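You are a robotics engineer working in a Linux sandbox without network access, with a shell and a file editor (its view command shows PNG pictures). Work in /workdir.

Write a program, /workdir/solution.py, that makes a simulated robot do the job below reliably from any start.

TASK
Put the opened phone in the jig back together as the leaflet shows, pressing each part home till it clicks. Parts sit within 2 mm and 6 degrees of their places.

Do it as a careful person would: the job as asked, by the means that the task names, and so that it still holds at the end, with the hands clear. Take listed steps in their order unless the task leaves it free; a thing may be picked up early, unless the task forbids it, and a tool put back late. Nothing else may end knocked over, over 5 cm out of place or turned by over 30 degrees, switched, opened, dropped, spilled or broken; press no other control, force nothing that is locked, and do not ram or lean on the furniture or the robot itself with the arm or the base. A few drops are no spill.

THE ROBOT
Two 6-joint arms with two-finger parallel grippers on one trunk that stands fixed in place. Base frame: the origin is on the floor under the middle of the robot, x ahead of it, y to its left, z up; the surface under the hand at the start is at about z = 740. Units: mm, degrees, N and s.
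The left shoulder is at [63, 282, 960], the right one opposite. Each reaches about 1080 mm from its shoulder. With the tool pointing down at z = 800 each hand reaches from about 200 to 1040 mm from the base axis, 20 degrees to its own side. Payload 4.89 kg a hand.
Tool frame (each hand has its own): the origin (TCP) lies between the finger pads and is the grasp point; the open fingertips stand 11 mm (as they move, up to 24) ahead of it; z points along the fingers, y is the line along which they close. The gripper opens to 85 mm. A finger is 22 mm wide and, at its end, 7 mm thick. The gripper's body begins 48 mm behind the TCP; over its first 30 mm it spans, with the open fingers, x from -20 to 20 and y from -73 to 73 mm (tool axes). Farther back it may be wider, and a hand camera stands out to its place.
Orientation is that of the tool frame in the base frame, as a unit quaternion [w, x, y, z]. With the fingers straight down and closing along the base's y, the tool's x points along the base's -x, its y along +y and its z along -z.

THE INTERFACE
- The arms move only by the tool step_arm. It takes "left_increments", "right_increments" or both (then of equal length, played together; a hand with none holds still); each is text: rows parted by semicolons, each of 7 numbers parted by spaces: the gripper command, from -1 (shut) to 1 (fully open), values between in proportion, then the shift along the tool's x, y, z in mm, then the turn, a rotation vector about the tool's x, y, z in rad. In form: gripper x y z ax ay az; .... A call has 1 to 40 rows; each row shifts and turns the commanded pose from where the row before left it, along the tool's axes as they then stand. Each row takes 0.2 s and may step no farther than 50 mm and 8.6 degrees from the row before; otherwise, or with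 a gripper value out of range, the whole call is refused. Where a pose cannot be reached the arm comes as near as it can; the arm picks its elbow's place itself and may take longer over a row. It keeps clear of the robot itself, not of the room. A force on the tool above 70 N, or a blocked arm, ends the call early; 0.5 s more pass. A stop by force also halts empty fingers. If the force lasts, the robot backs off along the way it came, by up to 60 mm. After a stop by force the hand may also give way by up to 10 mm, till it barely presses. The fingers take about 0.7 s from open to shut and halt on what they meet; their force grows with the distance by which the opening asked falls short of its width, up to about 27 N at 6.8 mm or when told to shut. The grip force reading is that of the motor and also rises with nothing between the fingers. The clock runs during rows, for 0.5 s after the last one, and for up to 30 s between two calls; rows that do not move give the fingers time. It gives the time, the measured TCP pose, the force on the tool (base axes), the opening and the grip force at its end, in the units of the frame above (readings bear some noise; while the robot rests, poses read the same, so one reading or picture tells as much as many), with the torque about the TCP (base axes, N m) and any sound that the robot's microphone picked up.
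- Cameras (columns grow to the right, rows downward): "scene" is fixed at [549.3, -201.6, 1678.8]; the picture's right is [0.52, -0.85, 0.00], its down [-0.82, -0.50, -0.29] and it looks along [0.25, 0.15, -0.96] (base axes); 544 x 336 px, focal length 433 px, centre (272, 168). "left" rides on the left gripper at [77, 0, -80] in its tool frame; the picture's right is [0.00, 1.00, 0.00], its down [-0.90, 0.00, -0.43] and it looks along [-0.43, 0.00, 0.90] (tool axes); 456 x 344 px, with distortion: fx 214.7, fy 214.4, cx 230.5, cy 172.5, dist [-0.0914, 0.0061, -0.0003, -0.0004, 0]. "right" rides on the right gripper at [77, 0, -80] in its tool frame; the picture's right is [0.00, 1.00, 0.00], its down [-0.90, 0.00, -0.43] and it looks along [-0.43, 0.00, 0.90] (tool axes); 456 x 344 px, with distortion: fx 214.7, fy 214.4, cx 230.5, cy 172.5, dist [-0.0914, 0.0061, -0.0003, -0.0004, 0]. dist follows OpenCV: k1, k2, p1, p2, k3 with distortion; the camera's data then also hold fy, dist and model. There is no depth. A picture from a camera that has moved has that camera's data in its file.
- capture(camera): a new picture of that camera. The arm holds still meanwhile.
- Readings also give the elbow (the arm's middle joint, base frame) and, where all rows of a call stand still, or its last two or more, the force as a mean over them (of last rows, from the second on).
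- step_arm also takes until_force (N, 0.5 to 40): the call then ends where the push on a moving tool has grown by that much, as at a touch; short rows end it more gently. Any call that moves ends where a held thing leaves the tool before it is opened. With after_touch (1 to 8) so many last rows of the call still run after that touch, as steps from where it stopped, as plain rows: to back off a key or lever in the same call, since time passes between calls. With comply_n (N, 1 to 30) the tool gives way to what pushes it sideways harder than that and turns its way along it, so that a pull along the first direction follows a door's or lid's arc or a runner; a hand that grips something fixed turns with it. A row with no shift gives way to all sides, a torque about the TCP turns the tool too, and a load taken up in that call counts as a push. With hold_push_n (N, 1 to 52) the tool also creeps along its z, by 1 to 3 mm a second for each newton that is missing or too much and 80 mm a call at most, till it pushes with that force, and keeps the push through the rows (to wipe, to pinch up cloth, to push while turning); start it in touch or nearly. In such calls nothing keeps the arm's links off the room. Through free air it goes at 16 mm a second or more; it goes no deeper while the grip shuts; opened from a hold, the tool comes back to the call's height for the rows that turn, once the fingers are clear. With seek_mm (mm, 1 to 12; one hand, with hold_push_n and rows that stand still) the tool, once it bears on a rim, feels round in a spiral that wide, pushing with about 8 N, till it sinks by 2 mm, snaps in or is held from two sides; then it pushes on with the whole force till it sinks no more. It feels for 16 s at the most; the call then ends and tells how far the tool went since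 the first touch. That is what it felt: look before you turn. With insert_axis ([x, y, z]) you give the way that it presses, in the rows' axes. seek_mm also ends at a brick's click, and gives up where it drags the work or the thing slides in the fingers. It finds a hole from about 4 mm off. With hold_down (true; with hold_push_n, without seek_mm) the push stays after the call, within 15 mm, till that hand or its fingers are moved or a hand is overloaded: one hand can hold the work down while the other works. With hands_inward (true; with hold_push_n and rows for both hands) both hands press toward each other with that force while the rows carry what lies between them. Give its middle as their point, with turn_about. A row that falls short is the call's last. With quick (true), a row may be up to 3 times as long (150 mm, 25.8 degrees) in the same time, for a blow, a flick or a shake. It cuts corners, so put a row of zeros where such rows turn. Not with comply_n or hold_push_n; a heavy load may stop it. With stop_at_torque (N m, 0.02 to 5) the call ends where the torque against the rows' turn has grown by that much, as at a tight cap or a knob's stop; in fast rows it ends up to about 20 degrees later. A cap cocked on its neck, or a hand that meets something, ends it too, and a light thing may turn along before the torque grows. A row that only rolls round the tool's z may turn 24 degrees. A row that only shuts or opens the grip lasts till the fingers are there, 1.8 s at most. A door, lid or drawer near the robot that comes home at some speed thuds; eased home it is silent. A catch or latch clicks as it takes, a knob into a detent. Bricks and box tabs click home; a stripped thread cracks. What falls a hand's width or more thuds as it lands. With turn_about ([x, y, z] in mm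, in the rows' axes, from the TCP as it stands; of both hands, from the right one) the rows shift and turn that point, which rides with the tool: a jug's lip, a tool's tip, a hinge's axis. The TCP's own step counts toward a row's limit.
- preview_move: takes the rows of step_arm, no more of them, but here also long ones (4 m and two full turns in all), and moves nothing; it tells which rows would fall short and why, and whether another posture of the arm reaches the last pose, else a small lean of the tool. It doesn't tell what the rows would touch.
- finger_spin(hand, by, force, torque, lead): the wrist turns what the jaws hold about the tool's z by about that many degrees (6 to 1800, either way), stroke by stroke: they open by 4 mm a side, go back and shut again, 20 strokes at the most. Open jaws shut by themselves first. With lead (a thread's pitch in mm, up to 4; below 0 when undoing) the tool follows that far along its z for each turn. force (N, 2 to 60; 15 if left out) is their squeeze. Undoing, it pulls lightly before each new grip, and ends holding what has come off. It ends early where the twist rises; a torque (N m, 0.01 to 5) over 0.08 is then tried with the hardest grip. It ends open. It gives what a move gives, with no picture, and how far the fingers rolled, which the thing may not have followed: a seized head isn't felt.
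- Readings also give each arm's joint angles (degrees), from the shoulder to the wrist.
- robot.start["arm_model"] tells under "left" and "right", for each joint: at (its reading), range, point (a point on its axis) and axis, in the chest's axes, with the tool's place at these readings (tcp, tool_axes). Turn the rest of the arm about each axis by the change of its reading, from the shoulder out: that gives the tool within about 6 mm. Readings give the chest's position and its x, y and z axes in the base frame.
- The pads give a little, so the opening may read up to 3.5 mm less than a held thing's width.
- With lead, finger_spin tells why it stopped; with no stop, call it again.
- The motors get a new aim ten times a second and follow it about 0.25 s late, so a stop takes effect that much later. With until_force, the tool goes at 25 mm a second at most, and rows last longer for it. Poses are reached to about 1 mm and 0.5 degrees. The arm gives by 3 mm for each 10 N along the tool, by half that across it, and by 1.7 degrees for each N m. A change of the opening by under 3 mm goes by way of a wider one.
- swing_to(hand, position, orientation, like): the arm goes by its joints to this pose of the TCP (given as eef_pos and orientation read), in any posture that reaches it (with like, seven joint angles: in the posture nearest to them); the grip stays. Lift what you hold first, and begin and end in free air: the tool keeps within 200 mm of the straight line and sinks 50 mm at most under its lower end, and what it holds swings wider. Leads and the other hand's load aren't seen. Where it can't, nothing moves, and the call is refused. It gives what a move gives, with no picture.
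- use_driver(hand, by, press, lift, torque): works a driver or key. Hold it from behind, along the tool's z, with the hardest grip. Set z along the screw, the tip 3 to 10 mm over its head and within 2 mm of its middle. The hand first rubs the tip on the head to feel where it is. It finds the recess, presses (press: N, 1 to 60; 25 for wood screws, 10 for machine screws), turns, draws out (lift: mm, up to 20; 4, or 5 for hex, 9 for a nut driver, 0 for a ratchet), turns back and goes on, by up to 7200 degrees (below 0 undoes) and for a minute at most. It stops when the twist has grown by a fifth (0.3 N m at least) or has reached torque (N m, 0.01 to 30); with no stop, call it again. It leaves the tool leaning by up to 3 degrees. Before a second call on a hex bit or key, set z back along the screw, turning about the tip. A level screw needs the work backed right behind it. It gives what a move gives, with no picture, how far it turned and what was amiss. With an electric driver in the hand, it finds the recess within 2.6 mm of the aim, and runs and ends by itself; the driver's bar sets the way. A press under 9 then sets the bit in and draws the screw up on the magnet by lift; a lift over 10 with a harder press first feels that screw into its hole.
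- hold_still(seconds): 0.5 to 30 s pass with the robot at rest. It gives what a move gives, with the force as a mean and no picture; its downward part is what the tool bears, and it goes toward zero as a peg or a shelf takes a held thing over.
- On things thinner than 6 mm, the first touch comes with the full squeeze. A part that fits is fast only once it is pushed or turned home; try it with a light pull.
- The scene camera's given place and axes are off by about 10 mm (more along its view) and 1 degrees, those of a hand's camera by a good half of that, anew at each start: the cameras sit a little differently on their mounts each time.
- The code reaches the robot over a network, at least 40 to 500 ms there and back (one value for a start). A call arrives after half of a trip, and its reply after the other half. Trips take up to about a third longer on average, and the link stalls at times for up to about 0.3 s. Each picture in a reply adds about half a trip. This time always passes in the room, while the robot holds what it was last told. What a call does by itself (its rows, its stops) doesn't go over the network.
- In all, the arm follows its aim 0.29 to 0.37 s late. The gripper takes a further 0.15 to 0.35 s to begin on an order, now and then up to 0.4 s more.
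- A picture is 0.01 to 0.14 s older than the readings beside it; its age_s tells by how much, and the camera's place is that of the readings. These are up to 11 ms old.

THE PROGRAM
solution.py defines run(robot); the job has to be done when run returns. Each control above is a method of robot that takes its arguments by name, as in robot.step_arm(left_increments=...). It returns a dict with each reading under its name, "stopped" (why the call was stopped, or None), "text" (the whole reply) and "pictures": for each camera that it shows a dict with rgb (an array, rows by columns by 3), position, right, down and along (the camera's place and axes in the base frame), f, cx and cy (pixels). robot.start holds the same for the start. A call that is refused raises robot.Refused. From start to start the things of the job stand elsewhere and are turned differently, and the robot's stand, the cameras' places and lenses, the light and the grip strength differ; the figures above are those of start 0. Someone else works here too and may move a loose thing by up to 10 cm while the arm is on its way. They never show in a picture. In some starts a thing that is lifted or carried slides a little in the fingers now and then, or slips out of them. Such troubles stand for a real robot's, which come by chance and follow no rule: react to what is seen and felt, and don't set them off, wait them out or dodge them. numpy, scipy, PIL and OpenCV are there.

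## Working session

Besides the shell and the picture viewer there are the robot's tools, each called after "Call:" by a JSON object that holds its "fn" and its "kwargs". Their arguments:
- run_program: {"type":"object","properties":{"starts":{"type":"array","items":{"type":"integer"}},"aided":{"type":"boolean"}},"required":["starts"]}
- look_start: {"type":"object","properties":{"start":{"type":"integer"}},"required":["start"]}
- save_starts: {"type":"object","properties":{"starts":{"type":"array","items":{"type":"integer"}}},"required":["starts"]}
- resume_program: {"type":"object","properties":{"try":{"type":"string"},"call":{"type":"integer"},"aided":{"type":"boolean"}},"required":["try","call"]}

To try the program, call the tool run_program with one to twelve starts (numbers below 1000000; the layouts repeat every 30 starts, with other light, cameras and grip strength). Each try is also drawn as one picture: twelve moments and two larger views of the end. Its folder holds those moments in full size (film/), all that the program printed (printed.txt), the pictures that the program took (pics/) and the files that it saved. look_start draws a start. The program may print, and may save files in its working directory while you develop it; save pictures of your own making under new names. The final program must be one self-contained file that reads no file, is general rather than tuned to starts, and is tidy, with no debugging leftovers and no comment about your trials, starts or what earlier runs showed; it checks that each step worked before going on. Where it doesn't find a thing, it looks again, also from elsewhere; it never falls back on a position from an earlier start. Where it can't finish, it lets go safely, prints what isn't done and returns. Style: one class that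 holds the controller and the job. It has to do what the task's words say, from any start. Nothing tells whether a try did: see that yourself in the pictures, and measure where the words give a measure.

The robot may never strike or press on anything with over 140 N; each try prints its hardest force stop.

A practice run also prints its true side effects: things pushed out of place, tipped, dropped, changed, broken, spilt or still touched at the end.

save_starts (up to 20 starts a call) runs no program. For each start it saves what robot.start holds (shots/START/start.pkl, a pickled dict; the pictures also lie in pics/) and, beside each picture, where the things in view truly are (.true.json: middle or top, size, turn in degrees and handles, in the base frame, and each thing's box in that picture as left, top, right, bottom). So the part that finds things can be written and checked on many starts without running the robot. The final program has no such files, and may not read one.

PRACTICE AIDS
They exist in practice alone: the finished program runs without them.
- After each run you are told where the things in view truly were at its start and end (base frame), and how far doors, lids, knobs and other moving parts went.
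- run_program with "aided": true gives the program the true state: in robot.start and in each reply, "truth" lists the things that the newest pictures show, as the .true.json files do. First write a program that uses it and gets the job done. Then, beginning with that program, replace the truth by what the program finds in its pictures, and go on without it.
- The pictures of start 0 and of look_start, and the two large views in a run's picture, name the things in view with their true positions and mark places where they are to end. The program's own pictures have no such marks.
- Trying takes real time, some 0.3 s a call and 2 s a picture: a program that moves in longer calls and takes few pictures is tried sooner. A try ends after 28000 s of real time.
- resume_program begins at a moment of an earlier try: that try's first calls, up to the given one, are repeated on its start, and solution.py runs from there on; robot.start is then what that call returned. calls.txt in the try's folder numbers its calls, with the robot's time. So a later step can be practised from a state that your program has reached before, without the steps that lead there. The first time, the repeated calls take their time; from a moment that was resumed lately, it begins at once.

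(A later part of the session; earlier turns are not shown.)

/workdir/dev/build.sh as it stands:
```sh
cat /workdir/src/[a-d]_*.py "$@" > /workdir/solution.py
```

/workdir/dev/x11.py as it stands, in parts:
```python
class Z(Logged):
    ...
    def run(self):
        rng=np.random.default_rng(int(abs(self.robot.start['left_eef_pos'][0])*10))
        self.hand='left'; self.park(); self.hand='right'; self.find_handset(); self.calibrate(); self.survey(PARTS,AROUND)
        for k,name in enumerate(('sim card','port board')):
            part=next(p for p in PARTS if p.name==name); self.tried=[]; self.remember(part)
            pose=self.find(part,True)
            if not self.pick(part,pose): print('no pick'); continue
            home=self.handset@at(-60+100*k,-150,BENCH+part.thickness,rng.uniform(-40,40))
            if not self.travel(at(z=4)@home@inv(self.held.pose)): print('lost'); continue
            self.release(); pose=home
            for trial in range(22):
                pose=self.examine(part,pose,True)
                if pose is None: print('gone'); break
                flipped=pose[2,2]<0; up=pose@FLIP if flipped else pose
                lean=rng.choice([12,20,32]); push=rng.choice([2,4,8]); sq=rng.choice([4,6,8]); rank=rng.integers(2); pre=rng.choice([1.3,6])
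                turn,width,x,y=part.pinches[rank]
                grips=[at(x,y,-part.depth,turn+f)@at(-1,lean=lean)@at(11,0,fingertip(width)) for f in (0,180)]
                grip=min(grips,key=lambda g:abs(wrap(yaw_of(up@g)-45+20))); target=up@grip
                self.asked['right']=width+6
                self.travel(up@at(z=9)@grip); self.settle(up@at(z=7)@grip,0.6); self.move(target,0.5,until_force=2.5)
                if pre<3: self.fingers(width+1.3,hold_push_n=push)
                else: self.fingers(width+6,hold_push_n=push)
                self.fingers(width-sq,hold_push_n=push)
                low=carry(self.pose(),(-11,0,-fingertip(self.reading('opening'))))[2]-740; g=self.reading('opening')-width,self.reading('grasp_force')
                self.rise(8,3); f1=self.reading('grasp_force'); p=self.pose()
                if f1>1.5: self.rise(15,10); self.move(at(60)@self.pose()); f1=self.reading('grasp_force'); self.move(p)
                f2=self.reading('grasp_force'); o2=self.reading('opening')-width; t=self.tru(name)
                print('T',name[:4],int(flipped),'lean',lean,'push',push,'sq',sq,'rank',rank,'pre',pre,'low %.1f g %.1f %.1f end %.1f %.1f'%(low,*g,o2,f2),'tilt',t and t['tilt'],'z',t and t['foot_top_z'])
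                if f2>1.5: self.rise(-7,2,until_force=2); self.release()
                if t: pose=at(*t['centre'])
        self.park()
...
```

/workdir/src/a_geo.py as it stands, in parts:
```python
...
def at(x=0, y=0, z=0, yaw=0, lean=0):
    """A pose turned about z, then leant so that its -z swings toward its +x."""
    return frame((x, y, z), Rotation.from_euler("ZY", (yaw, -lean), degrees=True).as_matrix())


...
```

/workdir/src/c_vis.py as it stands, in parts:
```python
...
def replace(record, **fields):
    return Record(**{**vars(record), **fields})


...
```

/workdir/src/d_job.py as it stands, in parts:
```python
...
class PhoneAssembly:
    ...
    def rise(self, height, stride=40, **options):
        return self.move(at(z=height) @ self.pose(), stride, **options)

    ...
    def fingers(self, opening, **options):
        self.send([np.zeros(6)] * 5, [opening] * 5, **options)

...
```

```bash
cd /workdir; cat runs/031_start*/printed.txt | grep -v '^T ' | sed 's/  */ /g' | head -30; cat runs/031_start*/printed.txt | grep '^T ' | head -20; cat runs/031_start*/printed.txt | grep -c '^T '
```

```text
 survey 13 5 t 77.7
lost
 STOPPED stopped in row 3 (right hand): the held thing left the tool; the commanded pose is now the measured one
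 STOPPED stopped in row 5 (right hand): the held thing left the tool; the commanded pose is now the measured one
 STOPPED stopped in row 4 (right hand): the held thing left the tool; the commanded pose is now the measured one
 STOPPED stopped in row 3 (right hand): the held thing left the tool; the commanded pose is now the measured one
 STOPPED stopped in row 3 (right hand): the held thing left the tool; the commanded pose is now the measured one
 STOPPED stopped in row 3 (right hand): the held thing left the tool; the commanded pose is now the measured one
 STOPPED stopped in row 5 (right hand): the held thing left the tool; the commanded pose is now the measured one
 STOPPED stopped in row 5 (right hand): the held thing left the tool; the commanded pose is now the measured one
 STOPPED stopped in row 3 (right hand): the held thing left the tool; the commanded pose is now the measured one
 STOPPED stopped in row 5 (right hand): the held thing left the tool; the commanded pose is now the measured one
 STOPPED stopped in row 3 (right hand): the held thing left the tool; the commanded pose is now the measured one
 STOPPED stopped in row 5 (right hand): the held thing left the tool; the commanded pose is now the measured one
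 end
 survey 13 5 t 69.0
 STOPPED stopped in row 4 (right hand): the held thing left the tool; the commanded pose is now the measured one
 STOPPED stopped in row 4 (right hand): the held thing left the tool; the commanded pose is now the measured one
 STOPPED stopped in row 3 (right hand): the held thing left the tool; the commanded pose is now the measured one
 STOPPED stopped in row 3 (right hand): the held thing left the tool; the commanded pose is now the measured one
 STOPPED stopped in row 3 (right hand): the held thing left the tool; the commanded pose is now the measured one
 STOPPED stopped in row 3 (right hand): the held thing left the tool; the commanded pose is now the measured one
 STOPPED stopped in row 4 (right hand): the held thing left the tool; the commanded pose is now the measured one
 STOPPED stopped in row 3 (right hand): the held thing left the tool; the commanded pose is now the measured one
 STOPPED stopped in row 5 (right hand): the held thing left the tool; the commanded pose is now the measured one
 STOPPED stopped in row 3 (right hand): the held thing left the tool; the commanded pose is now the measured one
 STOPPED stopped in row 4 (right hand): the held thing left the tool; the commanded pose is now the measured one
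 STOPPED stopped in row 3 (right hand): the held thing left the tool; the commanded pose is now the measured one
 STOPPED stopped in row 3 (right hand): the held thing left the tool; the commanded pose is now the measured one
 STOPPED stopped in row 3 (right hand): the held thing left the tool; the commanded pose is now the measured one
T port 0 lean 32 push 8 sq 8 rank 1 pre 1.3 low 0.4 g -6.9 6.2 end -7.6 0.0 tilt 0 z [740.0, 743.0]
T port 0 lean 20 push 8 sq 4 rank 0 pre 1.3 low 0.0 g -1.4 6.6 end -1.4 6.2 tilt 0 z [745.0, 749.0]
T port 0 lean 12 push 2 sq 4 rank 1 pre 1.3 low 1.1 g -8.3 3.3 end -3.7 0.0 tilt 0 z [740.0, 743.0]
T port 0 lean 12 push 2 sq 4 rank 1 pre 1.3 low 0.1 g -0.9 8.0 end -0.9 8.2 tilt 0 z [748.0, 752.0]
T port 0 lean 32 push 4 sq 6 rank 0 pre 1.3 low 0.3 g -7.2 1.2 end -2.1 0.0 tilt 0 z [740.0, 743.0]
T port 0 lean 32 push 8 sq 6 rank 1 pre 1.3 low 0.4 g -3.9 6.4 end -7.3 0.0 tilt 0 z [740.0, 743.0]
T port 0 lean 32 push 4 sq 6 rank 1 pre 1.3 low 0.7 g -7.9 0.9 end -6.5 0.1 tilt 0 z [740.0, 743.0]
T port 0 lean 32 push 4 sq 4 rank 1 pre 6.0 low 0.0 g -1.7 7.4 end -1.7 7.0 tilt 0 z [747.0, 751.0]
T port 0 lean 12 push 4 sq 8 rank 0 pre 1.3 low 0.9 g -8.5 0.0 end -8.5 0.0 tilt 0 z [740.0, 743.0]
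T port 0 lean 32 push 4 sq 6 rank 0 pre 6.0 low 0.1 g -1.5 11.9 end -7.1 0.1 tilt 0 z [740.0, 743.0]
T port 0 lean 32 push 8 sq 8 rank 0 pre 1.3 low 0.2 g -8.1 0.0 end -8.4 0.0 tilt 174 z [738.0, 745.0]
T port 1 lean 20 push 4 sq 6 rank 1 pre 6.0 low 0.0 g -0.2 17.0 end -0.2 17.9 tilt 173 z [743.0, 752.0]
T port 1 lean 20 push 2 sq 6 rank 1 pre 6.0 low 0.2 g 0.1 17.3 end 0.1 17.1 tilt 174 z [744.0, 751.0]
T port 1 lean 32 push 8 sq 6 rank 1 pre 6.0 low 0.1 g -0.1 17.3 end -0.1 17.2 tilt 172 z [744.0, 753.0]
T port 1 lean 20 push 4 sq 8 rank 0 pre 1.3 low 2.0 g -9.2 1.4 end -8.2 0.2 tilt 174 z [738.0, 745.0]
T port 1 lean 20 push 2 sq 8 rank 1 pre 6.0 low 0.2 g 0.2 21.6 end 0.2 21.8 tilt 174 z [746.0, 753.0]
T port 1 lean 32 push 8 sq 4 rank 1 pre 1.3 low -0.1 g 0.1 13.3 end 0.1 13.3 tilt 174 z [741.0, 748.0]
T port 1 lean 32 push 8 sq 8 rank 1 pre 1.3 low 0.2 g 0.1 21.0 end 0.1 21.2 tilt 173 z [742.0, 750.0]
T port 1 lean 32 push 8 sq 6 rank 0 pre 6.0 low 1.9 g -5.4 2.5 end -6.2 0.1 tilt 174 z [738.0, 745.0]
T port 1 lean 32 push 4 sq 6 rank 0 pre 1.3 low 2.2 g -6.6 2.0 end -2.9 0.1 tilt 174 z [738.0, 745.0]
352
```

```bash
cd /workdir; cat > dev/sum4.py <<'E'
import glob,sys,collections,re
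rows=[]
for f in glob.glob('runs/%s_start*/printed.txt'%sys.argv[1]):
    for l in open(f):
        if l.startswith('T '):
            w=l.split(); rows.append(dict(n=w[1],f=int(w[2]),lean=int(w[4]),push=int(w[6]),sq=int(w[8]),rank=int(w[10]),pre=float(w[12]),low=float(w[14]),g=float(w[16]),gf=float(w[17]),ok=float(w[20])>1.5,o2=float(w[19]),f2=float(w[20])))
for n in sorted({r['n'] for r in rows}):
  for f in (0,1):
    R=[r for r in rows if r['n']==n and r['f']==f]; print(n,f,len(R),sum(r['ok'] for r in R))
    for ks in ('lean','push','sq','rank','pre','lean pre','sq pre','push pre'):
        d=collections.defaultdict(list)
        for r in R: d[tuple(r[k] for k in ks.split())].append(r['ok'])
        print('   ',ks,'  '.join('%s: %d/%d'%(','.join(map(str,k)),sum(v),len(v)) for k,v in sorted(d.items())))
E
python3 dev/sum4.py 031;  cat runs/031_start*/printed.txt | grep -v '^T ' | grep -v STOPP| sed 's/  */ /g' | sort | uniq -c; cat runs/031_start*/printed.txt | grep '^T sim' | sort -k5,5n -k13,13n -k7,7n | cut -c1-110 | awk 'NR%2==0' | head -80
```

```text
port 0 187 49
    lean 12: 16/56  20: 18/66  32: 15/65
    push 2: 12/63  4: 13/59  8: 24/65
    sq 4: 43/64  6: 2/60  8: 4/63
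    rank 0: 24/86  1: 25/101
    pre 1.3: 20/91  6.0: 29/96
    lean pre 12,1.3: 8/32  12,6.0: 8/24  20,1.3: 7/30  20,6.0: 11/36  32,1.3: 5/29  32,6.0: 10/36
    sq pre 4,1.3: 17/32  4,6.0: 26/32  6,1.3: 1/31  6,6.0: 1/29  8,1.3: 2/28  8,6.0: 2/35
    push pre 2,1.3: 4/32  2,6.0: 8/31  4,1.3: 4/25  4,6.0: 9/34  8,1.3: 12/34  8,6.0: 12/31
port 1 11 6
    lean 20: 3/5  32: 3/6
    push 2: 2/3  4: 1/3  8: 3/5
    sq 4: 1/2  6: 3/6  8: 2/3
    rank 0: 0/5  1: 6/6
    pre 1.3: 2/5  6.0: 4/6
    lean pre 20,1.3: 0/1  20,6.0: 3/4  32,1.3: 2/4  32,6.0: 1/2
    sq pre 4,1.3: 1/1  4,6.0: 0/1  6,1.3: 0/2  6,6.0: 3/4  8,1.3: 1/2  8,6.0: 1/1
    push pre 2,1.3: 0/1  2,6.0: 2/2  4,1.3: 0/2  4,6.0: 1/1  8,1.3: 2/2  8,6.0: 1/3
sim 0 141 23
    lean 12: 10/45  20: 4/40  32: 9/56
    push 2: 7/43  4: 6/42  8: 10/56
    sq 4: 20/47  6: 3/52  8: 0/42
    rank 0: 9/66  1: 14/75
    pre 1.3: 10/77  6.0: 13/64
    lean pre 12,1.3: 5/25  12,6.0: 5/20  20,1.3: 1/19  20,6.0: 3/21  32,1.3: 4/33  32,6.0: 5/23
    sq pre 4,1.3: 8/24  4,6.0: 12/23  6,1.3: 2/24  6,6.0: 1/28  8,1.3: 0/29  8,6.0: 0/13
    push pre 2,1.3: 5/26  2,6.0: 2/17  4,1.3: 1/22  4,6.0: 5/20  8,1.3: 4/29  8,6.0: 6/27
sim 1 13 3
    lean 12: 0/5  20: 2/7  32: 1/1
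    push 2: 1/5  4: 1/5  8: 1/3
    sq 4: 3/5  6: 0/7  8: 0/1
    rank 0: 3/5  1: 0/8
    pre 1.3: 0/5  6.0: 3/8
    lean pre 12,1.3: 0/3  12,6.0: 0/2  20,1.3: 0/2  20,6.0: 2/5  32,6.0: 1/1
    sq pre 4,1.3: 0/1  4,6.0: 3/4  6,1.3: 0/4  6,6.0: 0/3  8,6.0: 0/1
    push pre 2,1.3: 0/2  2,6.0: 1/3  4,1.3: 0/2  4,6.0: 1/3  8,1.3: 0/1  8,6.0: 1/2
     10  end
      1  survey 13 5 t 64.9
      1  survey 13 5 t 66.2
      1  survey 13 5 t 66.5
      1  survey 13 5 t 67.2
      1  survey 13 5 t 67.8
      1  survey 13 5 t 69.0
      1  survey 13 5 t 69.4
      1  survey 13 5 t 75.4
      1  survey 13 5 t 76.8
      1  survey 13 5 t 77.7
      3 lost
      1 no pick
T sim  0 lean 12 push 2 sq 4 rank 1 pre 1.3 low 0.3 g -1.7 4.7 end -2.3 5.0 tilt 0 z [746.0, 747.0]
T sim  0 lean 12 push 2 sq 6 rank 0 pre 1.3 low 1.0 g -5.8 1.7 end -6.1 0.0 tilt 0 z [740.0, 741.0]
T sim  0 lean 12 push 2 sq 6 rank 1 pre 1.3 low 0.5 g -7.1 0.7 end -3.4 0.1 tilt 0 z [740.0, 741.0]
T sim  0 lean 12 push 2 sq 8 rank 0 pre 1.3 low 0.7 g -11.3 1.4 end -8.3 0.1 tilt 0 z [740.0, 741.0]
T sim  1 lean 12 push 2 sq 6 rank 1 pre 1.3 low 0.8 g -6.0 0.1 end -6.3 0.0 tilt 180 z [740.0, 741.0]
T sim  0 lean 12 push 4 sq 4 rank 1 pre 1.3 low 0.5 g -3.7 3.7 end -0.6 0.1 tilt 0 z [740.0, 741.0]
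T sim  0 lean 12 push 4 sq 6 rank 1 pre 1.3 low 0.5 g -5.1 2.8 end -6.6 0.2 tilt 0 z [740.0, 741.0]
T sim  0 lean 12 push 4 sq 8 rank 0 pre 1.3 low 0.6 g -9.2 0.4 end -8.9 0.1 tilt 0 z [740.0, 741.0]
T sim  0 lean 12 push 4 sq 8 rank 1 pre 1.3 low 0.7 g -8.7 0.1 end -8.7 0.0 tilt 0 z [740.0, 741.0]
T sim  0 lean 12 push 8 sq 4 rank 0 pre 1.3 low 0.5 g -4.0 0.2 end -4.0 0.0 tilt 0 z [740.0, 741.0]
T sim  0 lean 12 push 8 sq 6 rank 1 pre 1.3 low 0.2 g -5.9 4.3 end -2.5 0.1 tilt 0 z [740.0, 741.0]
T sim  0 lean 12 push 8 sq 8 rank 0 pre 1.3 low 0.4 g -7.8 2.7 end -8.7 0.1 tilt 0 z [740.0, 741.0]
T sim  0 lean 12 push 8 sq 8 rank 1 pre 1.3 low 0.0 g -9.0 3.0 end -5.3 0.0 tilt 0 z [740.0, 741.0]
T sim  1 lean 12 push 8 sq 6 rank 1 pre 1.3 low 0.5 g -6.5 0.5 end -6.5 0.0 tilt 180 z [740.0, 741.0]
T sim  0 lean 12 push 2 sq 4 rank 1 pre 6.0 low 0.2 g -1.7 6.4 end -4.5 0.0 tilt 0 z [740.0, 741.0]
T sim  0 lean 12 push 2 sq 6 rank 0 pre 6.0 low 1.1 g -5.5 0.1 end -5.5 0.1 tilt 0 z [740.0, 741.0]
T sim  1 lean 12 push 2 sq 8 rank 1 pre 6.0 low 0.6 g -7.7 0.1 end -7.7 0.1 tilt 180 z [740.0, 741.0]
T sim  0 lean 12 push 4 sq 6 rank 0 pre 6.0 low 0.5 g -5.9 0.1 end -5.9 0.0 tilt 0 z [740.0, 741.0]
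T sim  0 lean 12 push 4 sq 6 rank 1 pre 6.0 low 0.4 g -5.0 3.7 end -6.8 0.0 tilt 0 z [740.0, 741.0]
T sim  0 lean 12 push 8 sq 4 rank 0 pre 6.0 low -0.1 g -1.9 7.3 end -1.5 7.4 tilt 1 z [743.0, 744.0]
T sim  0 lean 12 push 8 sq 4 rank 1 pre 6.0 low 0.0 g -1.5 5.7 end -1.9 5.5 tilt 0 z [745.0, 746.0]
T sim  0 lean 12 push 8 sq 6 rank 0 pre 6.0 low 0.4 g -6.6 1.0 end -6.6 0.1 tilt 0 z [740.0, 741.0]
T sim  0 lean 12 push 8 sq 6 rank 1 pre 6.0 low 0.8 g -5.6 0.8 end -5.6 0.0 tilt 0 z [740.0, 741.0]
T sim  0 lean 12 push 8 sq 8 rank 1 pre 6.0 low 0.2 g -8.7 2.8 end -5.0 0.1 tilt 0 z [740.0, 741.0]
T sim  1 lean 12 push 8 sq 6 rank 1 pre 6.0 low 0.4 g -3.4 6.7 end -6.0 0.0 tilt 180 z [740.0, 741.0]
T sim  0 lean 20 push 2 sq 4 rank 1 pre 1.3 low 0.3 g -3.6 1.8 end -4.3 0.0 tilt 0 z [740.0, 741.0]
T sim  0 lean 20 push 2 sq 6 rank 0 pre 1.3 low 0.9 g -7.1 0.0 end -7.1 0.1 tilt 0 z [740.0, 741.0]
T sim  0 lean 20 push 2 sq 6 rank 1 pre 1.3 low 0.7 g -8.3 0.0 end -5.9 0.0 tilt 0 z [740.0, 741.0]
T sim  0 lean 20 push 2 sq 8 rank 1 pre 1.3 low 0.5 g -8.3 0.0 end -8.3 0.1 tilt 0 z [740.0, 741.0]
T sim  0 lean 20 push 4 sq 4 rank 0 pre 1.3 low -0.0 g -1.6 6.1 end -0.9 0.0 tilt 180 z [740.0, 741.0]
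T sim  0 lean 20 push 4 sq 6 rank 1 pre 1.3 low 0.3 g -5.9 2.9 end -6.4 0.2 tilt 0 z [740.0, 741.0]
T sim  1 lean 20 push 4 sq 6 rank 1 pre 1.3 low 1.0 g -3.0 0.0 end -6.0 0.0 tilt 180 z [740.0, 741.0]
T sim  0 lean 20 push 8 sq 6 rank 0 pre 1.3 low 0.1 g -6.6 0.1 end -6.6 0.1 tilt 0 z [740.0, 741.0]
T sim  0 lean 20 push 8 sq 6 rank 1 pre 1.3 low -0.1 g -0.9 19.8 end -0.9 18.9 tilt 8 z [745.0, 749.0]
T sim  0 lean 20 push 8 sq 8 rank 0 pre 1.3 low 0.6 g -8.3 1.9 end -9.5 0.1 tilt 0 z [740.0, 741.0]
T sim  0 lean 20 push 2 sq 4 rank 0 pre 6.0 low 0.1 g -2.5 5.7 end -4.9 0.0 tilt 0 z [740.0, 741.0]
T sim  0 lean 20 push 2 sq 4 rank 1 pre 6.0 low -0.0 g -1.2 6.2 end -3.4 0.0 tilt 0 z [740.0, 741.0]
T sim  0 lean 20 push 2 sq 6 rank 0 pre 6.0 low 0.2 g -4.1 2.8 end -6.3 0.1 tilt 0 z [740.0, 741.0]
T sim  0 lean 20 push 2 sq 8 rank 1 pre 6.0 low 0.8 g -9.1 0.0 end -8.5 0.1 tilt 0 z [740.0, 741.0]
T sim  0 lean 20 push 4 sq 4 rank 0 pre 6.0 low 0.1 g -2.5 4.2 end -3.9 0.1 tilt 0 z [740.0, 741.0]
T sim  0 lean 20 push 4 sq 4 rank 1 pre 6.0 low -0.1 g -0.4 7.2 end -0.4 6.7 tilt 2 z [746.0, 748.0]
T sim  0 lean 20 push 4 sq 6 rank 0 pre 6.0 low 0.5 g -5.1 3.6 end -6.8 0.2 tilt 0 z [740.0, 741.0]
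T sim  0 lean 20 push 4 sq 8 rank 1 pre 6.0 low 0.6 g -6.8 2.6 end -8.5 0.1 tilt 0 z [740.0, 741.0]
T sim  1 lean 20 push 4 sq 6 rank 1 pre 6.0 low 0.3 g -4.1 5.2 end -6.7 0.2 tilt 180 z [740.0, 741.0]
T sim  0 lean 20 push 8 sq 4 rank 0 pre 6.0 low -0.1 g -1.3 5.6 end -4.2 0.2 tilt 0 z [740.0, 741.0]
T sim  0 lean 20 push 8 sq 6 rank 0 pre 6.0 low 0.4 g -5.7 2.4 end -6.9 0.1 tilt 0 z [740.0, 741.0]
T sim  0 lean 20 push 8 sq 6 rank 1 pre 6.0 low 0.1 g -1.1 15.4 end 6.8 0.0 tilt 0 z [740.0, 741.0]
T sim  0 lean 20 push 8 sq 8 rank 1 pre 6.0 low 1.0 g -9.1 0.0 end -8.7 0.0 tilt 0 z [740.0, 741.0]
T sim  0 lean 32 push 2 sq 4 rank 0 pre 1.3 low 0.0 g -1.2 4.4 end -1.2 4.5 tilt 0 z [748.0, 749.0]
T sim  0 lean 32 push 2 sq 4 rank 1 pre 1.3 low 1.0 g -4.2 0.0 end -4.2 0.1 tilt 0 z [740.0, 741.0]
T sim  0 lean 32 push 2 sq 6 rank 0 pre 1.3 low 0.6 g -5.8 1.5 end -6.1 0.0 tilt 0 z [740.0, 741.0]
T sim  0 lean 32 push 2 sq 8 rank 0 pre 1.3 low 0.7 g -9.3 0.0 end -9.2 0.1 tilt 0 z [740.0, 741.0]
T sim  0 lean 32 push 2 sq 8 rank 1 pre 1.3 low 0.6 g -8.2 0.7 end -8.5 0.0 tilt 0 z [740.0, 741.0]
T sim  0 lean 32 push 4 sq 4 rank 0 pre 1.3 low 0.6 g -4.2 0.1 end -4.2 0.0 tilt 0 z [740.0, 741.0]
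T sim  0 lean 32 push 4 sq 6 rank 0 pre 1.3 low 0.5 g -8.0 1.6 end -3.1 0.1 tilt 0 z [740.0, 741.0]
T sim  0 lean 32 push 4 sq 8 rank 1 pre 1.3 low 0.4 g -7.8 0.9 end -8.7 0.0 tilt 0 z [740.0, 741.0]
T sim  0 lean 32 push 4 sq 8 rank 1 pre 1.3 low 0.5 g -8.3 1.1 end -8.8 0.1 tilt 0 z [740.0, 741.0]
T sim  0 lean 32 push 4 sq 8 rank 1 pre 1.3 low 0.9 g -9.6 0.2 end -7.4 0.0 tilt 0 z [740.0, 741.0]
T sim  0 lean 32 push 8 sq 4 rank 0 pre 1.3 low 0.7 g -4.1 0.2 end -4.1 0.1 tilt 0 z [740.0, 741.0]
T sim  0 lean 32 push 8 sq 4 rank 1 pre 1.3 low -0.1 g -1.6 6.7 end -1.6 5.8 tilt 1 z [744.0, 745.0]
T sim  0 lean 32 push 8 sq 4 rank 1 pre 1.3 low 0.9 g -3.9 0.0 end -3.9 0.1 tilt 0 z [740.0, 741.0]
T sim  0 lean 32 push 8 sq 8 rank 0 pre 1.3 low 0.4 g -8.0 1.0 end -8.0 0.7 tilt 0 z [745.0, 746.0]
T sim  0 lean 32 push 8 sq 8 rank 0 pre 1.3 low 0.9 g -13.0 0.7 end -8.1 0.0 tilt 0 z [740.0, 741.0]
T sim  0 lean 32 push 8 sq 8 rank 1 pre 1.3 low 0.3 g -9.6 2.9 end -4.5 0.1 tilt 0 z [740.0, 741.0]
T sim  0 lean 32 push 8 sq 8 rank 1 pre 1.3 low 0.8 g -8.3 0.0 end -7.6 0.1 tilt 0 z [740.0, 741.0]
T sim  0 lean 32 push 2 sq 6 rank 0 pre 6.0 low 0.7 g -5.6 0.0 end -5.6 0.2 tilt 0 z [740.0, 741.0]
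T sim  0 lean 32 push 2 sq 6 rank 0 pre 6.0 low 0.8 g -6.3 0.0 end -6.3 0.0 tilt 0 z [740.0, 741.0]
T sim  1 lean 32 push 2 sq 4 rank 0 pre 6.0 low 0.0 g -1.7 4.9 end -1.7 4.6 tilt 179 z [747.0, 748.0]
T sim  0 lean 32 push 4 sq 4 rank 1 pre 6.0 low -0.0 g -1.3 5.6 end -1.5 5.3 tilt 0 z [746.0, 747.0]
T sim  0 lean 32 push 4 sq 6 rank 1 pre 6.0 low -0.0 g -1.9 9.1 end -6.3 0.0 tilt 0 z [740.0, 741.0]
T sim  0 lean 32 push 4 sq 8 rank 0 pre 6.0 low 0.5 g -14.9 0.8 end -9.1 0.0 tilt 0 z [740.0, 741.0]
T sim  0 lean 32 push 4 sq 8 rank 1 pre 6.0 low 0.8 g -8.7 0.1 end -7.7 0.0 tilt 0 z [740.0, 741.0]
T sim  0 lean 32 push 8 sq 4 rank 0 pre 6.0 low -0.1 g -2.4 6.1 end -2.0 6.2 tilt 1 z [744.0, 745.0]
T sim  0 lean 32 push 8 sq 6 rank 0 pre 6.0 low 0.3 g -6.4 2.2 end -8.0 0.0 tilt 0 z [740.0, 741.0]
T sim  0 lean 32 push 8 sq 6 rank 1 pre 6.0 low 0.0 g -3.2 6.0 end -7.0 0.1 tilt 0 z [740.0, 741.0]
T sim  0 lean 32 push 8 sq 6 rank 1 pre 6.0 low 0.1 g -5.2 4.8 end -6.9 0.0 tilt 0 z [740.0, 741.0]
T sim  0 lean 32 push 8 sq 8 rank 1 pre 6.0 low 0.2 g -7.4 2.3 end -0.2 0.0 tilt 0 z [740.0, 741.0]
```

```bash
cd /workdir; python3 - <<'E'
s=open('dev/x11.py').read()
s=s.replace("sq=rng.choice([4,6,8])","sq=rng.choice([1.5,2,2.5,3,3.5])").replace("pre=rng.choice([1.3,6])","pre=rng.choice([0,6])")
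s=s.replace("if pre<3: self.fingers(width+1.3,hold_push_n=push)","if pre<3: self.fingers(width-sq+4.4,hold_push_n=push)")
s=s.replace("if f1>1.5: self.rise(15","if f1>1: self.rise(15").replace("if f2>1.5: self.rise(-7","if f2>1: self.rise(-7")
s=s.replace("at(z=4)@home@inv","at(z=6)@home@inv")
open('dev/x11.py','w').write(s)
s=open('dev/sum4.py').read()
s=s.replace("sq=int(w[8])","sq=float(w[8])").replace("ok=float(w[20])>1.5","ok=float(w[24].strip('[,'))>741.5 if len(w)>24 else False")
open('dev/sum4.py','w').write(s)
E
python3 dev/sum4.py 031 | head -3; sh dev/build.sh dev/hooks.py dev/x11.py
```

```text
port 0 187 54
    lean 12: 20/56  20: 19/66  32: 15/65
    push 2: 15/63  4: 14/59  8: 25/65
```

Call:
{"fn": "run_program", "kwargs": {"starts": [10,11,12,13,14,15,16,17], "aided": true}}

```text
start 10: the program ran to its end; ended at 2044 s after 1039 calls; force stops 0; side effects: none; picture: runs/032_start10/film.png
truly, at the start (base frame, mm): earpiece middle [675.0, 93.0, 755.0], turned -34.0 degrees; green port board middle [867.0, -219.0, 755.0], turned -57.0 degrees; blue main board middle [566.0, 50.0, 754.0], turned 56.0 degrees; large shield can middle [605.0, -17.0, 753.0], turned -34.0 degrees; small shield can middle [638.0, 35.0, 753.0], turned -34.0 degrees; large camera middle [658.0, 179.0, 755.0], turned -34.0 degrees; sim card middle [937.0, -176.0, 753.0], turned -57.0 degrees; grey camera cover middle [616.0, 127.0, 752.0], turned -34.0 degrees; black loudspeaker middle [834.0, -168.0, 753.0], turned -57.0 degrees; orange-tipped battery middle [780.0, -238.0, 756.0], turned 123.0 degrees; teal back cover middle [834.0, 42.0, 758.0], turned -45.0 degrees; blue parts rest middle [620.0, 84.0, 746.0], turned -34.0 degrees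; blue parts rest middle [852.0, -192.0, 746.0], turned -57.0 degrees; open handset middle [742.0, -50.0, 754.0], turned -45.0 degrees; charger board middle [967.0, -313.0, 757.0], turned -45.0 degrees; phone leaflet middle [940.0, 179.0, 873.0], turned -49.0 degrees
truly, at the end (base frame, mm): earpiece middle [675.0, 93.0, 755.0], turned -34.0 degrees; green port board middle [707.0, -178.0, 741.0], turned -43.0 degrees; blue main board middle [566.0, 50.0, 754.0], turned 56.0 degrees; large shield can middle [605.0, -17.0, 753.0], turned -34.0 degrees; small shield can middle [638.0, 35.0, 753.0], turned -34.0 degrees; large camera middle [658.0, 179.0, 755.0], turned -34.0 degrees; sim card middle [598.0, -110.0, 740.0], turned -52.0 degrees; grey camera cover middle [616.0, 127.0, 752.0], turned -34.0 degrees; black loudspeaker middle [834.0, -168.0, 753.0], turned -57.0 degrees; orange-tipped battery middle [780.0, -238.0, 756.0], turned 123.0 degrees; teal back cover middle [834.0, 42.0, 758.0], turned -45.0 degrees
                                                                                                                                                                                                                                                                                                                                                                                                                                                                                                                                                                                                                                                                                                                                                                                                                                                                                                                                                                                                                                                                                                                                                                                                                                                                                                                                                                                                          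                                                                                                                                                                                                                                                                                                                                                                                                                                                                                                                                                                                                                                                                                                                                                                                                                                                                                                                                                                                                                                                                                                                                                                                      end

start 11: the program ran to its end; ended at 2143 s after 1085 calls; force stops 0; side effects: none; picture: runs/032_start11/film.png
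truly, at the start (base frame, mm): earpiece middle [623.0, 22.0, 755.0], turned -38.0 degrees; green port board middle [902.0, -229.0, 755.0], turned -56.0 degrees; blue main board middle [512.0, -14.0, 754.0], turned 52.0 degrees; large shield can middle [547.0, -84.0, 753.0], turned -38.0 degrees; small shield can middle [583.0, -33.0, 753.0], turned -38.0 degrees; large camera middle [612.0, 108.0, 755.0], turned -38.0 degrees; sim card middle [972.0, -186.0, 753.0], turned -56.0 degrees; grey camera cover middle [567.0, 60.0, 752.0], turned -38.0 degrees; black loudspeaker middle [869.0, -180.0, 753.0], turned -56.0 degrees; orange-tipped battery middle [817.0, -250.0, 756.0], turned 124.0 degrees; teal back cover middle [789.0, 52.0, 758.0], turned -46.0 degrees; blue parts rest middle [569.0, 16.0, 746.0], turned -38.0 degrees; open handset middle [742.0, -49.0, 754.0], turned -45.0 degrees; blue parts rest middle [887.0, -203.0, 746.0], turned -56.0 degrees; blue parts rest middle [789.0, 52.0, 749.0], turned -46.0 degrees; phone leaflet middle [911.0, 218.0, 873.0], turned -49.0 degrees
truly, at the end (base frame, mm): green port board middle [711.0, -165.0, 742.0], turned -40.0 degrees; blue main board middle [512.0, -14.0, 754.0], turned 52.0 degrees; large shield can middle [547.0, -84.0, 753.0], turned -38.0 degrees; small shield can middle [583.0, -33.0, 753.0], turned -38.0 degrees; large camera middle [612.0, 108.0, 755.0], turned -38.0 degrees; sim card middle [612.0, -116.0, 740.0], turned -91.0 degrees; grey camera cover middle [567.0, 60.0, 752.0], turned -38.0 degrees; black loudspeaker middle [869.0, -180.0, 753.0], turned -56.0 degrees; orange-tipped battery middle [817.0, -250.0, 756.0], turned 124.0 degrees; teal back cover middle [789.0, 52.0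, 758.0], turned -46.0 degrees
                                                                                                                                                                                                                                                                                                                                                                                                                                                                                                                                                                                                                                                                                                                                                                                                                                                                                                                                                                                                                                                                                                                                                                                                                                                                                                                                                                                                                                                                                                                                                                                                                                                                                                                                                                                                                                                                                                                                                                                                                                                                                                                                                                                                                                                                                                                                                                                                                                                                 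                                                                                                                               end

start 12: the program ran to its end; ended at 2173 s after 1109 calls; force stops 0; side effects: none; picture: runs/032_start12/film.png
truly, at the start (base frame, mm): earpiece middle [608.0, 86.0, 755.0], turned -25.0 degrees; green port board middle [924.0, -213.0, 755.0], turned -50.0 degrees; blue main board middle [507.0, 27.0, 754.0], turned 65.0 degrees; large shield can middle [556.0, -33.0, 753.0], turned -25.0 degrees; small shield can middle [581.0, 24.0, 753.0], turned -25.0 degrees; large camera middle [578.0, 169.0, 755.0], turned -25.0 degrees; sim card middle [988.0, -161.0, 753.0], turned -50.0 degrees; grey camera cover middle [545.0, 112.0, 752.0], turned -25.0 degrees; black loudspeaker middle [886.0, -167.0, 753.0], turned -50.0 degrees; orange-tipped battery middle [842.0, -243.0, 756.0], turned 130.0 degrees; teal back cover middle [804.0, 93.0, 758.0], turned -44.0 degrees; blue parts rest middle [804.0, 93.0, 749.0], turned -44.0 degrees; phone leaflet middle [980.0, 157.0, 873.0], turned -45.0 degrees; open handset middle [742.0, -49.0, 754.0], turned -45.0 degrees; blue parts rest middle [556.0, 69.0, 746.0], turned -25.0 degrees
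truly, at the end (base frame, mm): earpiece middle [608.0, 86.0, 755.0], turned -25.0 degrees; green port board middle [665.0, -176.0, 742.0], turned -70.0 degrees; blue main board middle [507.0, 27.0, 754.0], turned 65.0 degrees; large shield can middle [556.0, -33.0, 753.0], turned -25.0 degrees; small shield can middle [581.0, 24.0, 753.0], turned -25.0 degrees; large camera middle [578.0, 169.0, 755.0], turned -25.0 degrees; sim card middle [616.0, -117.0, 740.0], turned -58.0 degrees; grey camera cover middle [545.0, 112.0, 752.0], turned -25.0 degrees; black loudspeaker middle [886.0, -167.0, 753.0], turned -50.0 degrees; orange-tipped battery middle [842.0, -243.0, 756.0], turned 130.0 degrees; teal back cover middle [804.0, 93.0, 758.0], turned -44.0 degrees
                                                                                                                                                                                                                                                                                                                                                                                                                                                                                                                                                                                                                                                                                                                                                                                                                                                                                                                                                                                                                                                                                                                                                                                                                                                                                                                                                                                                                                                                                                                                                                                                                                                                                      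                                                                                                                                                                                                                                                                                                                                                                                                                                                                                                                                                                                                                                                                                                                                                                                                                                                                                                          end

start 13: the program ran to its end; ended at 2084 s after 1125 calls; force stops 0; side effects: none; picture: runs/032_start13/film.png
truly, at the start (base frame, mm): green port board middle [899.0, -208.0, 755.0], turned -29.0 degrees; blue main board middle [549.0, 88.0, 754.0], turned 39.0 degrees; large shield can middle [567.0, 13.0, 753.0], turned -51.0 degrees; small shield can middle [614.0, 54.0, 753.0], turned -51.0 degrees; large camera middle [675.0, 185.0, 755.0], turned -51.0 degrees; sim card middle [941.0, -138.0, 753.0], turned -29.0 degrees; grey camera cover middle [620.0, 148.0, 752.0], turned -51.0 degrees; black loudspeaker middle [847.0, -179.0, 753.0], turned -29.0 degrees; orange-tipped battery middle [832.0, -266.0, 756.0], turned 151.0 degrees; teal back cover middle [816.0, 31.0, 758.0], turned -41.0 degrees; blue parts rest middle [611.0, 105.0, 746.0], turned -51.0 degrees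; open handset middle [742.0, -50.0, 754.0], turned -45.0 degrees
truly, at the end (base frame, mm): green port board middle [659.0, -176.0, 742.0], turned -30.0 degrees; blue main board middle [549.0, 88.0, 754.0], turned 39.0 degrees; large shield can middle [567.0, 13.0, 753.0], turned -51.0 degrees; small shield can middle [614.0, 54.0, 753.0], turned -51.0 degrees; large camera middle [675.0, 185.0, 755.0], turned -51.0 degrees; sim card middle [605.0, -105.0, 740.0], turned -53.0 degrees; grey camera cover middle [620.0, 148.0, 752.0], turned -51.0 degrees; black loudspeaker middle [847.0, -179.0, 753.0], turned -29.0 degrees; orange-tipped battery middle [832.0, -266.0, 756.0], turned 151.0 degrees; teal back cover middle [816.0, 31.0, 758.0], turned -41.0 degrees
                                                                                                                                                                                                                                                                                                                                                                                                                                                                                                                                                                                                                                                                                                                                                                                                                                                                                                                                                                                                                                                                                                                                                                                                                                                                                                                                                                                                                                                                                                                                                                                                                                                                                 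                                                                                                                                                                                                                                                                                                                                                                                                                                                                                                                                                                                                                                                                                                                                                                                                                                                                                                               end

start 14: the program ran to its end; ended at 2071 s after 1088 calls; force stops 0; side effects: none; picture: runs/032_start14/film.png
truly, at the start (base frame, mm): earpiece middle [617.0, 60.0, 755.0], turned -33.0 degrees; small camera middle [643.0, 107.0, 755.0], turned -33.0 degrees; green port board middle [885.0, -213.0, 755.0], turned -52.0 degrees; blue main board middle [509.0, 15.0, 754.0], turned 57.0 degrees; large shield can middle [549.0, -51.0, 753.0], turned -33.0 degrees; small shield can middle [581.0, 2.0, 753.0], turned -33.0 degrees; large camera middle [599.0, 146.0, 755.0], turned -33.0 degrees; sim card middle [951.0, -164.0, 753.0], turned -52.0 degrees; grey camera cover middle [558.0, 93.0, 752.0], turned -33.0 degrees; black loudspeaker middle [849.0, -166.0, 753.0], turned -52.0 degrees; orange-tipped battery middle [802.0, -240.0, 756.0], turned 128.0 degrees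; teal back cover middle [829.0, 20.0, 758.0], turned -38.0 degrees; blue parts rest middle [563.0, 50.0, 746.0], turned -33.0 degrees; blue parts rest middle [869.0, -188.0, 746.0], turned -52.0 degrees; open handset middle [742.0, -50.0, 754.0], turned -45.0 degrees; charger board middle [967.0, -313.0, 757.0], turned -45.0 degrees
truly, at the end (base frame, mm): green port board middle [656.0, -182.0, 742.0], turned -61.0 degrees; blue main board middle [509.0, 15.0, 754.0], turned 57.0 degrees; large shield can middle [549.0, -51.0, 753.0], turned -33.0 degrees; small shield can middle [581.0, 2.0, 753.0], turned -33.0 degrees; large camera middle [599.0, 146.0, 755.0], turned -33.0 degrees; sim card middle [635.0, -129.0, 740.0], turned -39.0 degrees; grey camera cover middle [558.0, 93.0, 752.0], turned -33.0 degrees; black loudspeaker middle [849.0, -166.0, 753.0], turned -52.0 degrees; orange-tipped battery middle [802.0, -240.0, 756.0], turned 128.0 degrees; teal back cover middle [829.0, 20.0, 758.0], turned -38.0 degrees
                                                                                                                                                                                                                                                                                                                                                                                                                                                                                                                                                                                                                                                                                                                                                                                                                                                                                                                                                                                                                                                                                                                                                                                                                                                                                                                                                                                                    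                                                                                                                                                                                                                                                                                                                                                                                                                                                                                                                                                                                                                                                                                                                                                                                                                                                                                                                                                                                                                                                                                                                                                                                            end

start 15: the program ran to its end; ended at 2189 s after 1044 calls; force stops 0; side effects: none; picture: runs/032_start15/film.png
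truly, at the start (base frame, mm): earpiece middle [617.0, 71.0, 755.0], turned -26.0 degrees; green port board middle [887.0, -239.0, 755.0], turned -41.0 degrees; blue main board middle [515.0, 14.0, 754.0], turned 64.0 degrees; large shield can middle [563.0, -47.0, 753.0], turned -26.0 degrees; small shield can middle [589.0, 9.0, 753.0], turned -26.0 degrees; large camera middle [588.0, 154.0, 755.0], turned -26.0 degrees; sim card middle [942.0, -179.0, 753.0], turned -41.0 degrees; grey camera cover middle [554.0, 98.0, 752.0], turned -26.0 degrees; black loudspeaker middle [841.0, -200.0, 753.0], turned -41.0 degrees; orange-tipped battery middle [810.0, -283.0, 756.0], turned 139.0 degrees; teal back cover middle [835.0, 0.0, 758.0], turned -46.0 degrees; open handset middle [742.0, -50.0, 754.0], turned -45.0 degrees; blue parts rest middle [564.0, 55.0, 746.0], turned -26.0 degrees; blue parts rest middle [865.0, -218.0, 746.0], turned -41.0 degrees; phone leaflet middle [970.0, 176.0, 873.0], turned -43.0 degrees; blue parts rest middle [835.0, 0.0, 749.0], turned -46.0 degrees
truly, at the end (base frame, mm): earpiece middle [617.0, 71.0, 755.0], turned -26.0 degrees; green port board middle [749.0, -167.0, 742.0], turned -114.0 degrees; blue main board middle [515.0, 14.0, 754.0], turned 64.0 degrees; large shield can middle [563.0, -47.0, 753.0], turned -26.0 degrees; small shield can middle [589.0, 9.0, 753.0], turned -26.0 degrees; large camera middle [588.0, 154.0, 755.0], turned -26.0 degrees; sim card middle [590.0, -122.0, 740.0], turned -14.0 degrees; grey camera cover middle [554.0, 98.0, 752.0], turned -26.0 degrees; black loudspeaker middle [842.0, -200.0, 753.0], turned -41.0 degrees; orange-tipped battery middle [811.0, -283.0, 756.0], turned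 139.0 degrees; teal back cover middle [835.0, 0.0, 758.0], turned -46.0 degrees
                                                                                                                                                                                                                                                                                                                                                                                                                                                                                                                                                                                                                                                                                                                                                                                                                                                                                                                                                                                                                                                                                                                                                                                                                                                                                                                                                                                                                                                                                                                                                                                                                                                                                                                                                                                                                                                                                                                                                                                                                                                                                                                                                                                                                                                                                                                                                                                                               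                                                                                                                                                                                 end

start 16: the program ran to its end; ended at 2095 s after 1105 calls; force stops 0; side effects: none; picture: runs/032_start16/film.png
truly, at the start (base frame, mm): earpiece middle [641.0, 122.0, 755.0], turned -16.0 degrees; small camera middle [652.0, 175.0, 755.0], turned -16.0 degrees; green port board middle [946.0, -139.0, 755.0], turned -41.0 degrees; blue main board middle [551.0, 47.0, 754.0], turned 74.0 degrees; large shield can middle [609.0, -5.0, 753.0], turned -16.0 degrees; small shield can middle [624.0, 56.0, 753.0], turned -16.0 degrees; large camera middle [598.0, 198.0, 755.0], turned -16.0 degrees; sim card middle [1001.0, -78.0, 753.0], turned -41.0 degrees; grey camera cover middle [575.0, 136.0, 752.0], turned -16.0 degrees; black loudspeaker middle [901.0, -99.0, 753.0], turned -41.0 degrees; orange-tipped battery middle [868.0, -181.0, 756.0], turned 139.0 degrees; teal back cover middle [865.0, 54.0, 758.0], turned -41.0 degrees; phone leaflet middle [911.0, 237.0, 873.0], turned -44.0 degrees; blue parts rest middle [592.0, 96.0, 746.0], turned -16.0 degrees; open handset middle [742.0, -50.0, 754.0], turned -45.0 degrees; blue parts rest middle [865.0, 54.0, 749.0], turned -41.0 degrees
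truly, at the end (base frame, mm): earpiece middle [641.0, 122.0, 755.0], turned -16.0 degrees; small camera middle [652.0, 175.0, 755.0], turned -16.0 degrees; green port board middle [674.0, -156.0, 742.0], turned -5.0 degrees; blue main board middle [551.0, 47.0, 754.0], turned 74.0 degrees; large shield can middle [609.0, -5.0, 753.0], turned -16.0 degrees; small shield can middle [624.0, 56.0, 753.0], turned -16.0 degrees; large camera middle [598.0, 198.0, 755.0], turned -16.0 degrees; sim card middle [608.0, -98.0, 740.0], turned -20.0 degrees; grey camera cover middle [575.0, 136.0, 752.0], turned -16.0 degrees; black loudspeaker middle [901.0, -99.0, 753.0], turned -41.0 degrees; orange-tipped battery middle [868.0, -181.0, 756.0], turned 139.0 degrees; teal back cover middle [865.0, 54.0, 758.0], turned -41.0 degrees
                                                                                                                                                                                                                                                                                                                                                                                                                                                                                                                                                                                                                                                                                                                                                                                                                                                                                                                                                                                                                                                                                                                                                                                                                                                                                                                                                                                                                                                                                                                                                                                                                        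                                                                                                                                                                                                                                                                                                                                                                                                                                                                                                                                                                                                                                                                                                                                                                                                                                                                                                                                                                        end

start 17: the program ran to its end; ended at 2220 s after 1060 calls; force stops 0; side effects: none; picture: runs/032_start17/film.png
truly, at the start (base frame, mm): earpiece middle [710.0, 131.0, 755.0], turned -62.0 degrees; green port board middle [879.0, -220.0, 755.0], turned -36.0 degrees; blue main board middle [594.0, 144.0, 754.0], turned 28.0 degrees; large shield can middle [597.0, 66.0, 753.0], turned -62.0 degrees; small shield can middle [651.0, 97.0, 753.0], turned -62.0 degrees; large camera middle [735.0, 215.0, 755.0], turned -62.0 degrees; sim card middle [930.0, -156.0, 753.0], turned -36.0 degrees; grey camera cover middle [674.0, 189.0, 752.0], turned -62.0 degrees; black loudspeaker middle [831.0, -185.0, 753.0], turned -36.0 degrees; orange-tipped battery middle [806.0, -269.0, 756.0], turned 144.0 degrees; teal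 back cover middle [914.0, 1.0, 758.0], turned -42.0 degrees; blue parts rest middle [657.0, 149.0, 746.0], turned -62.0 degrees; open handset middle [742.0, -50.0, 754.0], turned -45.0 degrees
truly, at the end (base frame, mm): earpiece middle [710.0, 131.0, 755.0], turned -62.0 degrees; green port board middle [653.0, -189.0, 742.0], turned -53.0 degrees; blue main board middle [594.0, 144.0, 754.0], turned 28.0 degrees; large shield can middle [597.0, 66.0, 753.0], turned -62.0 degrees; small shield can middle [651.0, 97.0, 753.0], turned -62.0 degrees; large camera middle [735.0, 215.0, 755.0], turned -62.0 degrees; sim card middle [608.0, -106.0, 740.0], turned -34.0 degrees; grey camera cover middle [674.0, 189.0, 752.0], turned -62.0 degrees; black loudspeaker middle [831.0, -185.0, 753.0], turned -36.0 degrees; orange-tipped battery middle [806.0, -269.0, 756.0], turned 144.0 degrees; teal back cover middle [914.0, 1.0, 758.0], turned -42.0 degrees
                                                                                                                                                                                                                                                                                                                                                                                                                                                                                                                                                                                                                                                                                                                                                                                                                                                                                                                                                                                                                                                                                                                                                                                                                                                                                                                                                                                                                                                                                    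                                                                                                                                                                                                                                                                                                                                                                                                                                                                                                                                                                                                                                                                                                                                                                                                                                                                                                                                                                                                                                                                                                            end
```

```bash
cd /workdir; python3 dev/sum4.py 032;  cat runs/032_start*/printed.txt | grep -v '^T ' | grep -v STOPP| grep -v survey | sed 's/  */ /g' | sort | uniq -c
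```

```text
port 0 173 138
    lean 12: 50/59  20: 53/62  32: 35/52
    push 2: 47/54  4: 51/63  8: 40/56
    sq 1.5: 21/28  2.0: 24/30  2.5: 33/42  3.0: 29/34  3.5: 31/39
    rank 0: 75/94  1: 63/79
    pre 0.0: 62/84  6.0: 76/89
    lean pre 12,0.0: 21/27  12,6.0: 29/32  20,0.0: 26/32  20,6.0: 27/30  32,0.0: 15/25  32,6.0: 20/27
    sq pre 1.5,0.0: 12/16  1.5,6.0: 9/12  2.0,0.0: 10/12  2.0,6.0: 14/18  2.5,0.0: 11/17  2.5,6.0: 22/25  3.0,0.0: 14/18  3.0,6.0: 15/16  3.5,0.0: 15/21  3.5,6.0: 16/18
    push pre 2,0.0: 21/25  2,6.0: 26/29  4,0.0: 25/32  4,6.0: 26/31  8,0.0: 16/27  8,6.0: 24/29
port 1 3 2
    lean 12: 1/1  20: 1/1  32: 0/1
    push 2: 0/1  4: 2/2
    sq 1.5: 0/1  2.5: 1/1  3.0: 1/1
    rank 0: 2/2  1: 0/1
    pre 0.0: 1/1  6.0: 1/2
    lean pre 12,0.0: 1/1  20,6.0: 1/1  32,6.0: 0/1
    sq pre 1.5,6.0: 0/1  2.5,0.0: 1/1  3.0,6.0: 1/1
    push pre 2,6.0: 0/1  4,0.0: 1/1  4,6.0: 1/1
sim 0 165 126
    lean 12: 42/59  20: 43/54  32: 41/52
    push 2: 44/50  4: 37/55  8: 45/60
    sq 1.5: 23/34  2.0: 26/38  2.5: 30/38  3.0: 24/26  3.5: 23/29
    rank 0: 63/87  1: 63/78
    pre 0.0: 59/79  6.0: 67/86
    lean pre 12,0.0: 17/25  12,6.0: 25/34  20,0.0: 19/26  20,6.0: 24/28  32,0.0: 23/28  32,6.0: 18/24
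    sq pre 1.5,0.0: 14/19  1.5,6.0: 9/15  2.0,0.0: 13/18  2.0,6.0: 13/20  2.5,0.0: 13/17  2.5,6.0: 17/21  3.0,0.0: 11/12  3.0,6.0: 13/14  3.5,0.0: 8/13  3.5,6.0: 15/16
    push pre 2,0.0: 25/28  2,6.0: 19/22  4,0.0: 19/27  4,6.0: 18/28  8,0.0: 15/24  8,6.0: 30/36
sim 1 11 7
    lean 12: 2/3  20: 2/2  32: 3/6
    push 2: 0/1  4: 3/4  8: 4/6
    sq 1.5: 0/2  2.0: 1/1  2.5: 2/3  3.0: 2/2  3.5: 2/3
    rank 0: 3/5  1: 4/6
    pre 0.0: 2/6  6.0: 5/5
    lean pre 12,0.0: 1/2  12,6.0: 1/1  20,0.0: 1/1  20,6.0: 1/1  32,0.0: 0/3  32,6.0: 3/3
    sq pre 1.5,0.0: 0/2  2.0,6.0: 1/1  2.5,0.0: 1/2  2.5,6.0: 1/1  3.0,6.0: 2/2  3.5,0.0: 1/2  3.5,6.0: 1/1
    push pre 2,0.0: 0/1  4,0.0: 0/1  4,6.0: 3/3  8,0.0: 2/4  8,6.0: 2/2
      8  end
```

```bash
cd /workdir; cat runs/032_start*/printed.txt | grep '^T ' | awk '$9>=2.5 && $13==6.0' | sed 's/\[//;s/,//' | awk '{ok=($25>741.5); if(!ok) print}' | cut -c1-110; echo; cat runs/032_start*/printed.txt | grep '^T ' | sed 's/\[//;s/,//' | awk '$25>741.5 {print $9, $20,$21}' | python3 -c "
import sys,numpy as np
a=np.loadtxt(sys.stdin)
for s in np.unique(a[:,0]):
    b=a[a[:,0]==s]; print(s,len(b),'op',np.percentile(b[:,1],[0,10,50,90,100]),'f',np.percentile(b[:,2],[0,10,50,90,100]))
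"; cat runs/032_start*/printed.txt | grep '^T ' | sed 's/\[//;s/,//' | awk '$25<741.5 {print $21}' | sort -n | tail -5
```

```text
T port 0 lean 20 push 8 sq 3.5 rank 1 pre 6 low -0.1 g -1.4 9.5 end -3.2 0.1 tilt 0 z 740.0 743.0]
T sim  0 lean 20 push 8 sq 2.5 rank 0 pre 6 low -0.0 g -1.4 1.6 end -2.7 0.1 tilt 0 z 740.0 741.0]
T port 0 lean 32 push 8 sq 3.0 rank 0 pre 6 low -0.1 g -0.9 6.6 end -0.9 5.8 tilt 0 z 741.0 745.0]
T sim  0 lean 32 push 4 sq 2.5 rank 0 pre 6 low 0.7 g -3.0 0.0 end -2.4 0.0 tilt 0 z 740.0 741.0]
T sim  0 lean 32 push 4 sq 3.5 rank 1 pre 6 low 0.1 g -1.4 4.9 end -4.0 0.0 tilt 0 z 740.0 741.0]
T port 0 lean 32 push 4 sq 2.5 rank 0 pre 6 low 0.2 g -0.7 4.4 end -2.3 0.0 tilt 0 z 740.0 743.0]
T sim  0 lean 12 push 2 sq 3.0 rank 0 pre 6 low 0.6 g -4.2 1.7 end 0.4 0.0 tilt 0 z 740.0 741.0]
T port 0 lean 12 push 2 sq 2.5 rank 0 pre 6 low 1.2 g -2.5 0.0 end -2.5 0.1 tilt 0 z 740.0 743.0]
T port 0 lean 20 push 4 sq 2.5 rank 1 pre 6 low 0.5 g -2.3 0.0 end -1.9 0.0 tilt 0 z 740.0 743.0]
T sim  0 lean 20 push 8 sq 2.5 rank 1 pre 6 low 0.8 g -2.5 0.5 end -2.5 0.0 tilt 0 z 740.0 741.0]
T port 0 lean 32 push 8 sq 3.5 rank 0 pre 6 low 0.3 g -0.9 5.5 end -3.8 0.0 tilt 0 z 740.0 743.0]
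T sim  0 lean 12 push 8 sq 2.5 rank 0 pre 6 low -0.2 g -1.1 5.0 end -2.6 0.1 tilt 180 z 740.0 741.0]

1.5 44 op [-1.3 -1.2 -0.9 -0.6 -0.4] f [0.   0.43 1.85 3.4  6.  ]
2.0 51 op [-1.7 -1.4 -0.9 -0.6 -0.2] f [0.7 1.2 2.4 4.1 6.6]
2.5 66 op [-1.9 -1.4 -1.  -0.6  0.3] f [1.5  2.45 3.5  5.5  9.9 ]
3.0 56 op [-2.7  -1.65 -1.2  -0.7   0.1 ] f [ 1.4   3.1   4.3   6.45 12.6 ]
3.5 56 op [-2.4  -1.9  -1.35 -0.75 -0.5 ] f [3.1  3.8  4.95 6.95 9.4 ]
0.3
0.4
0.6
2.4
5.8
```

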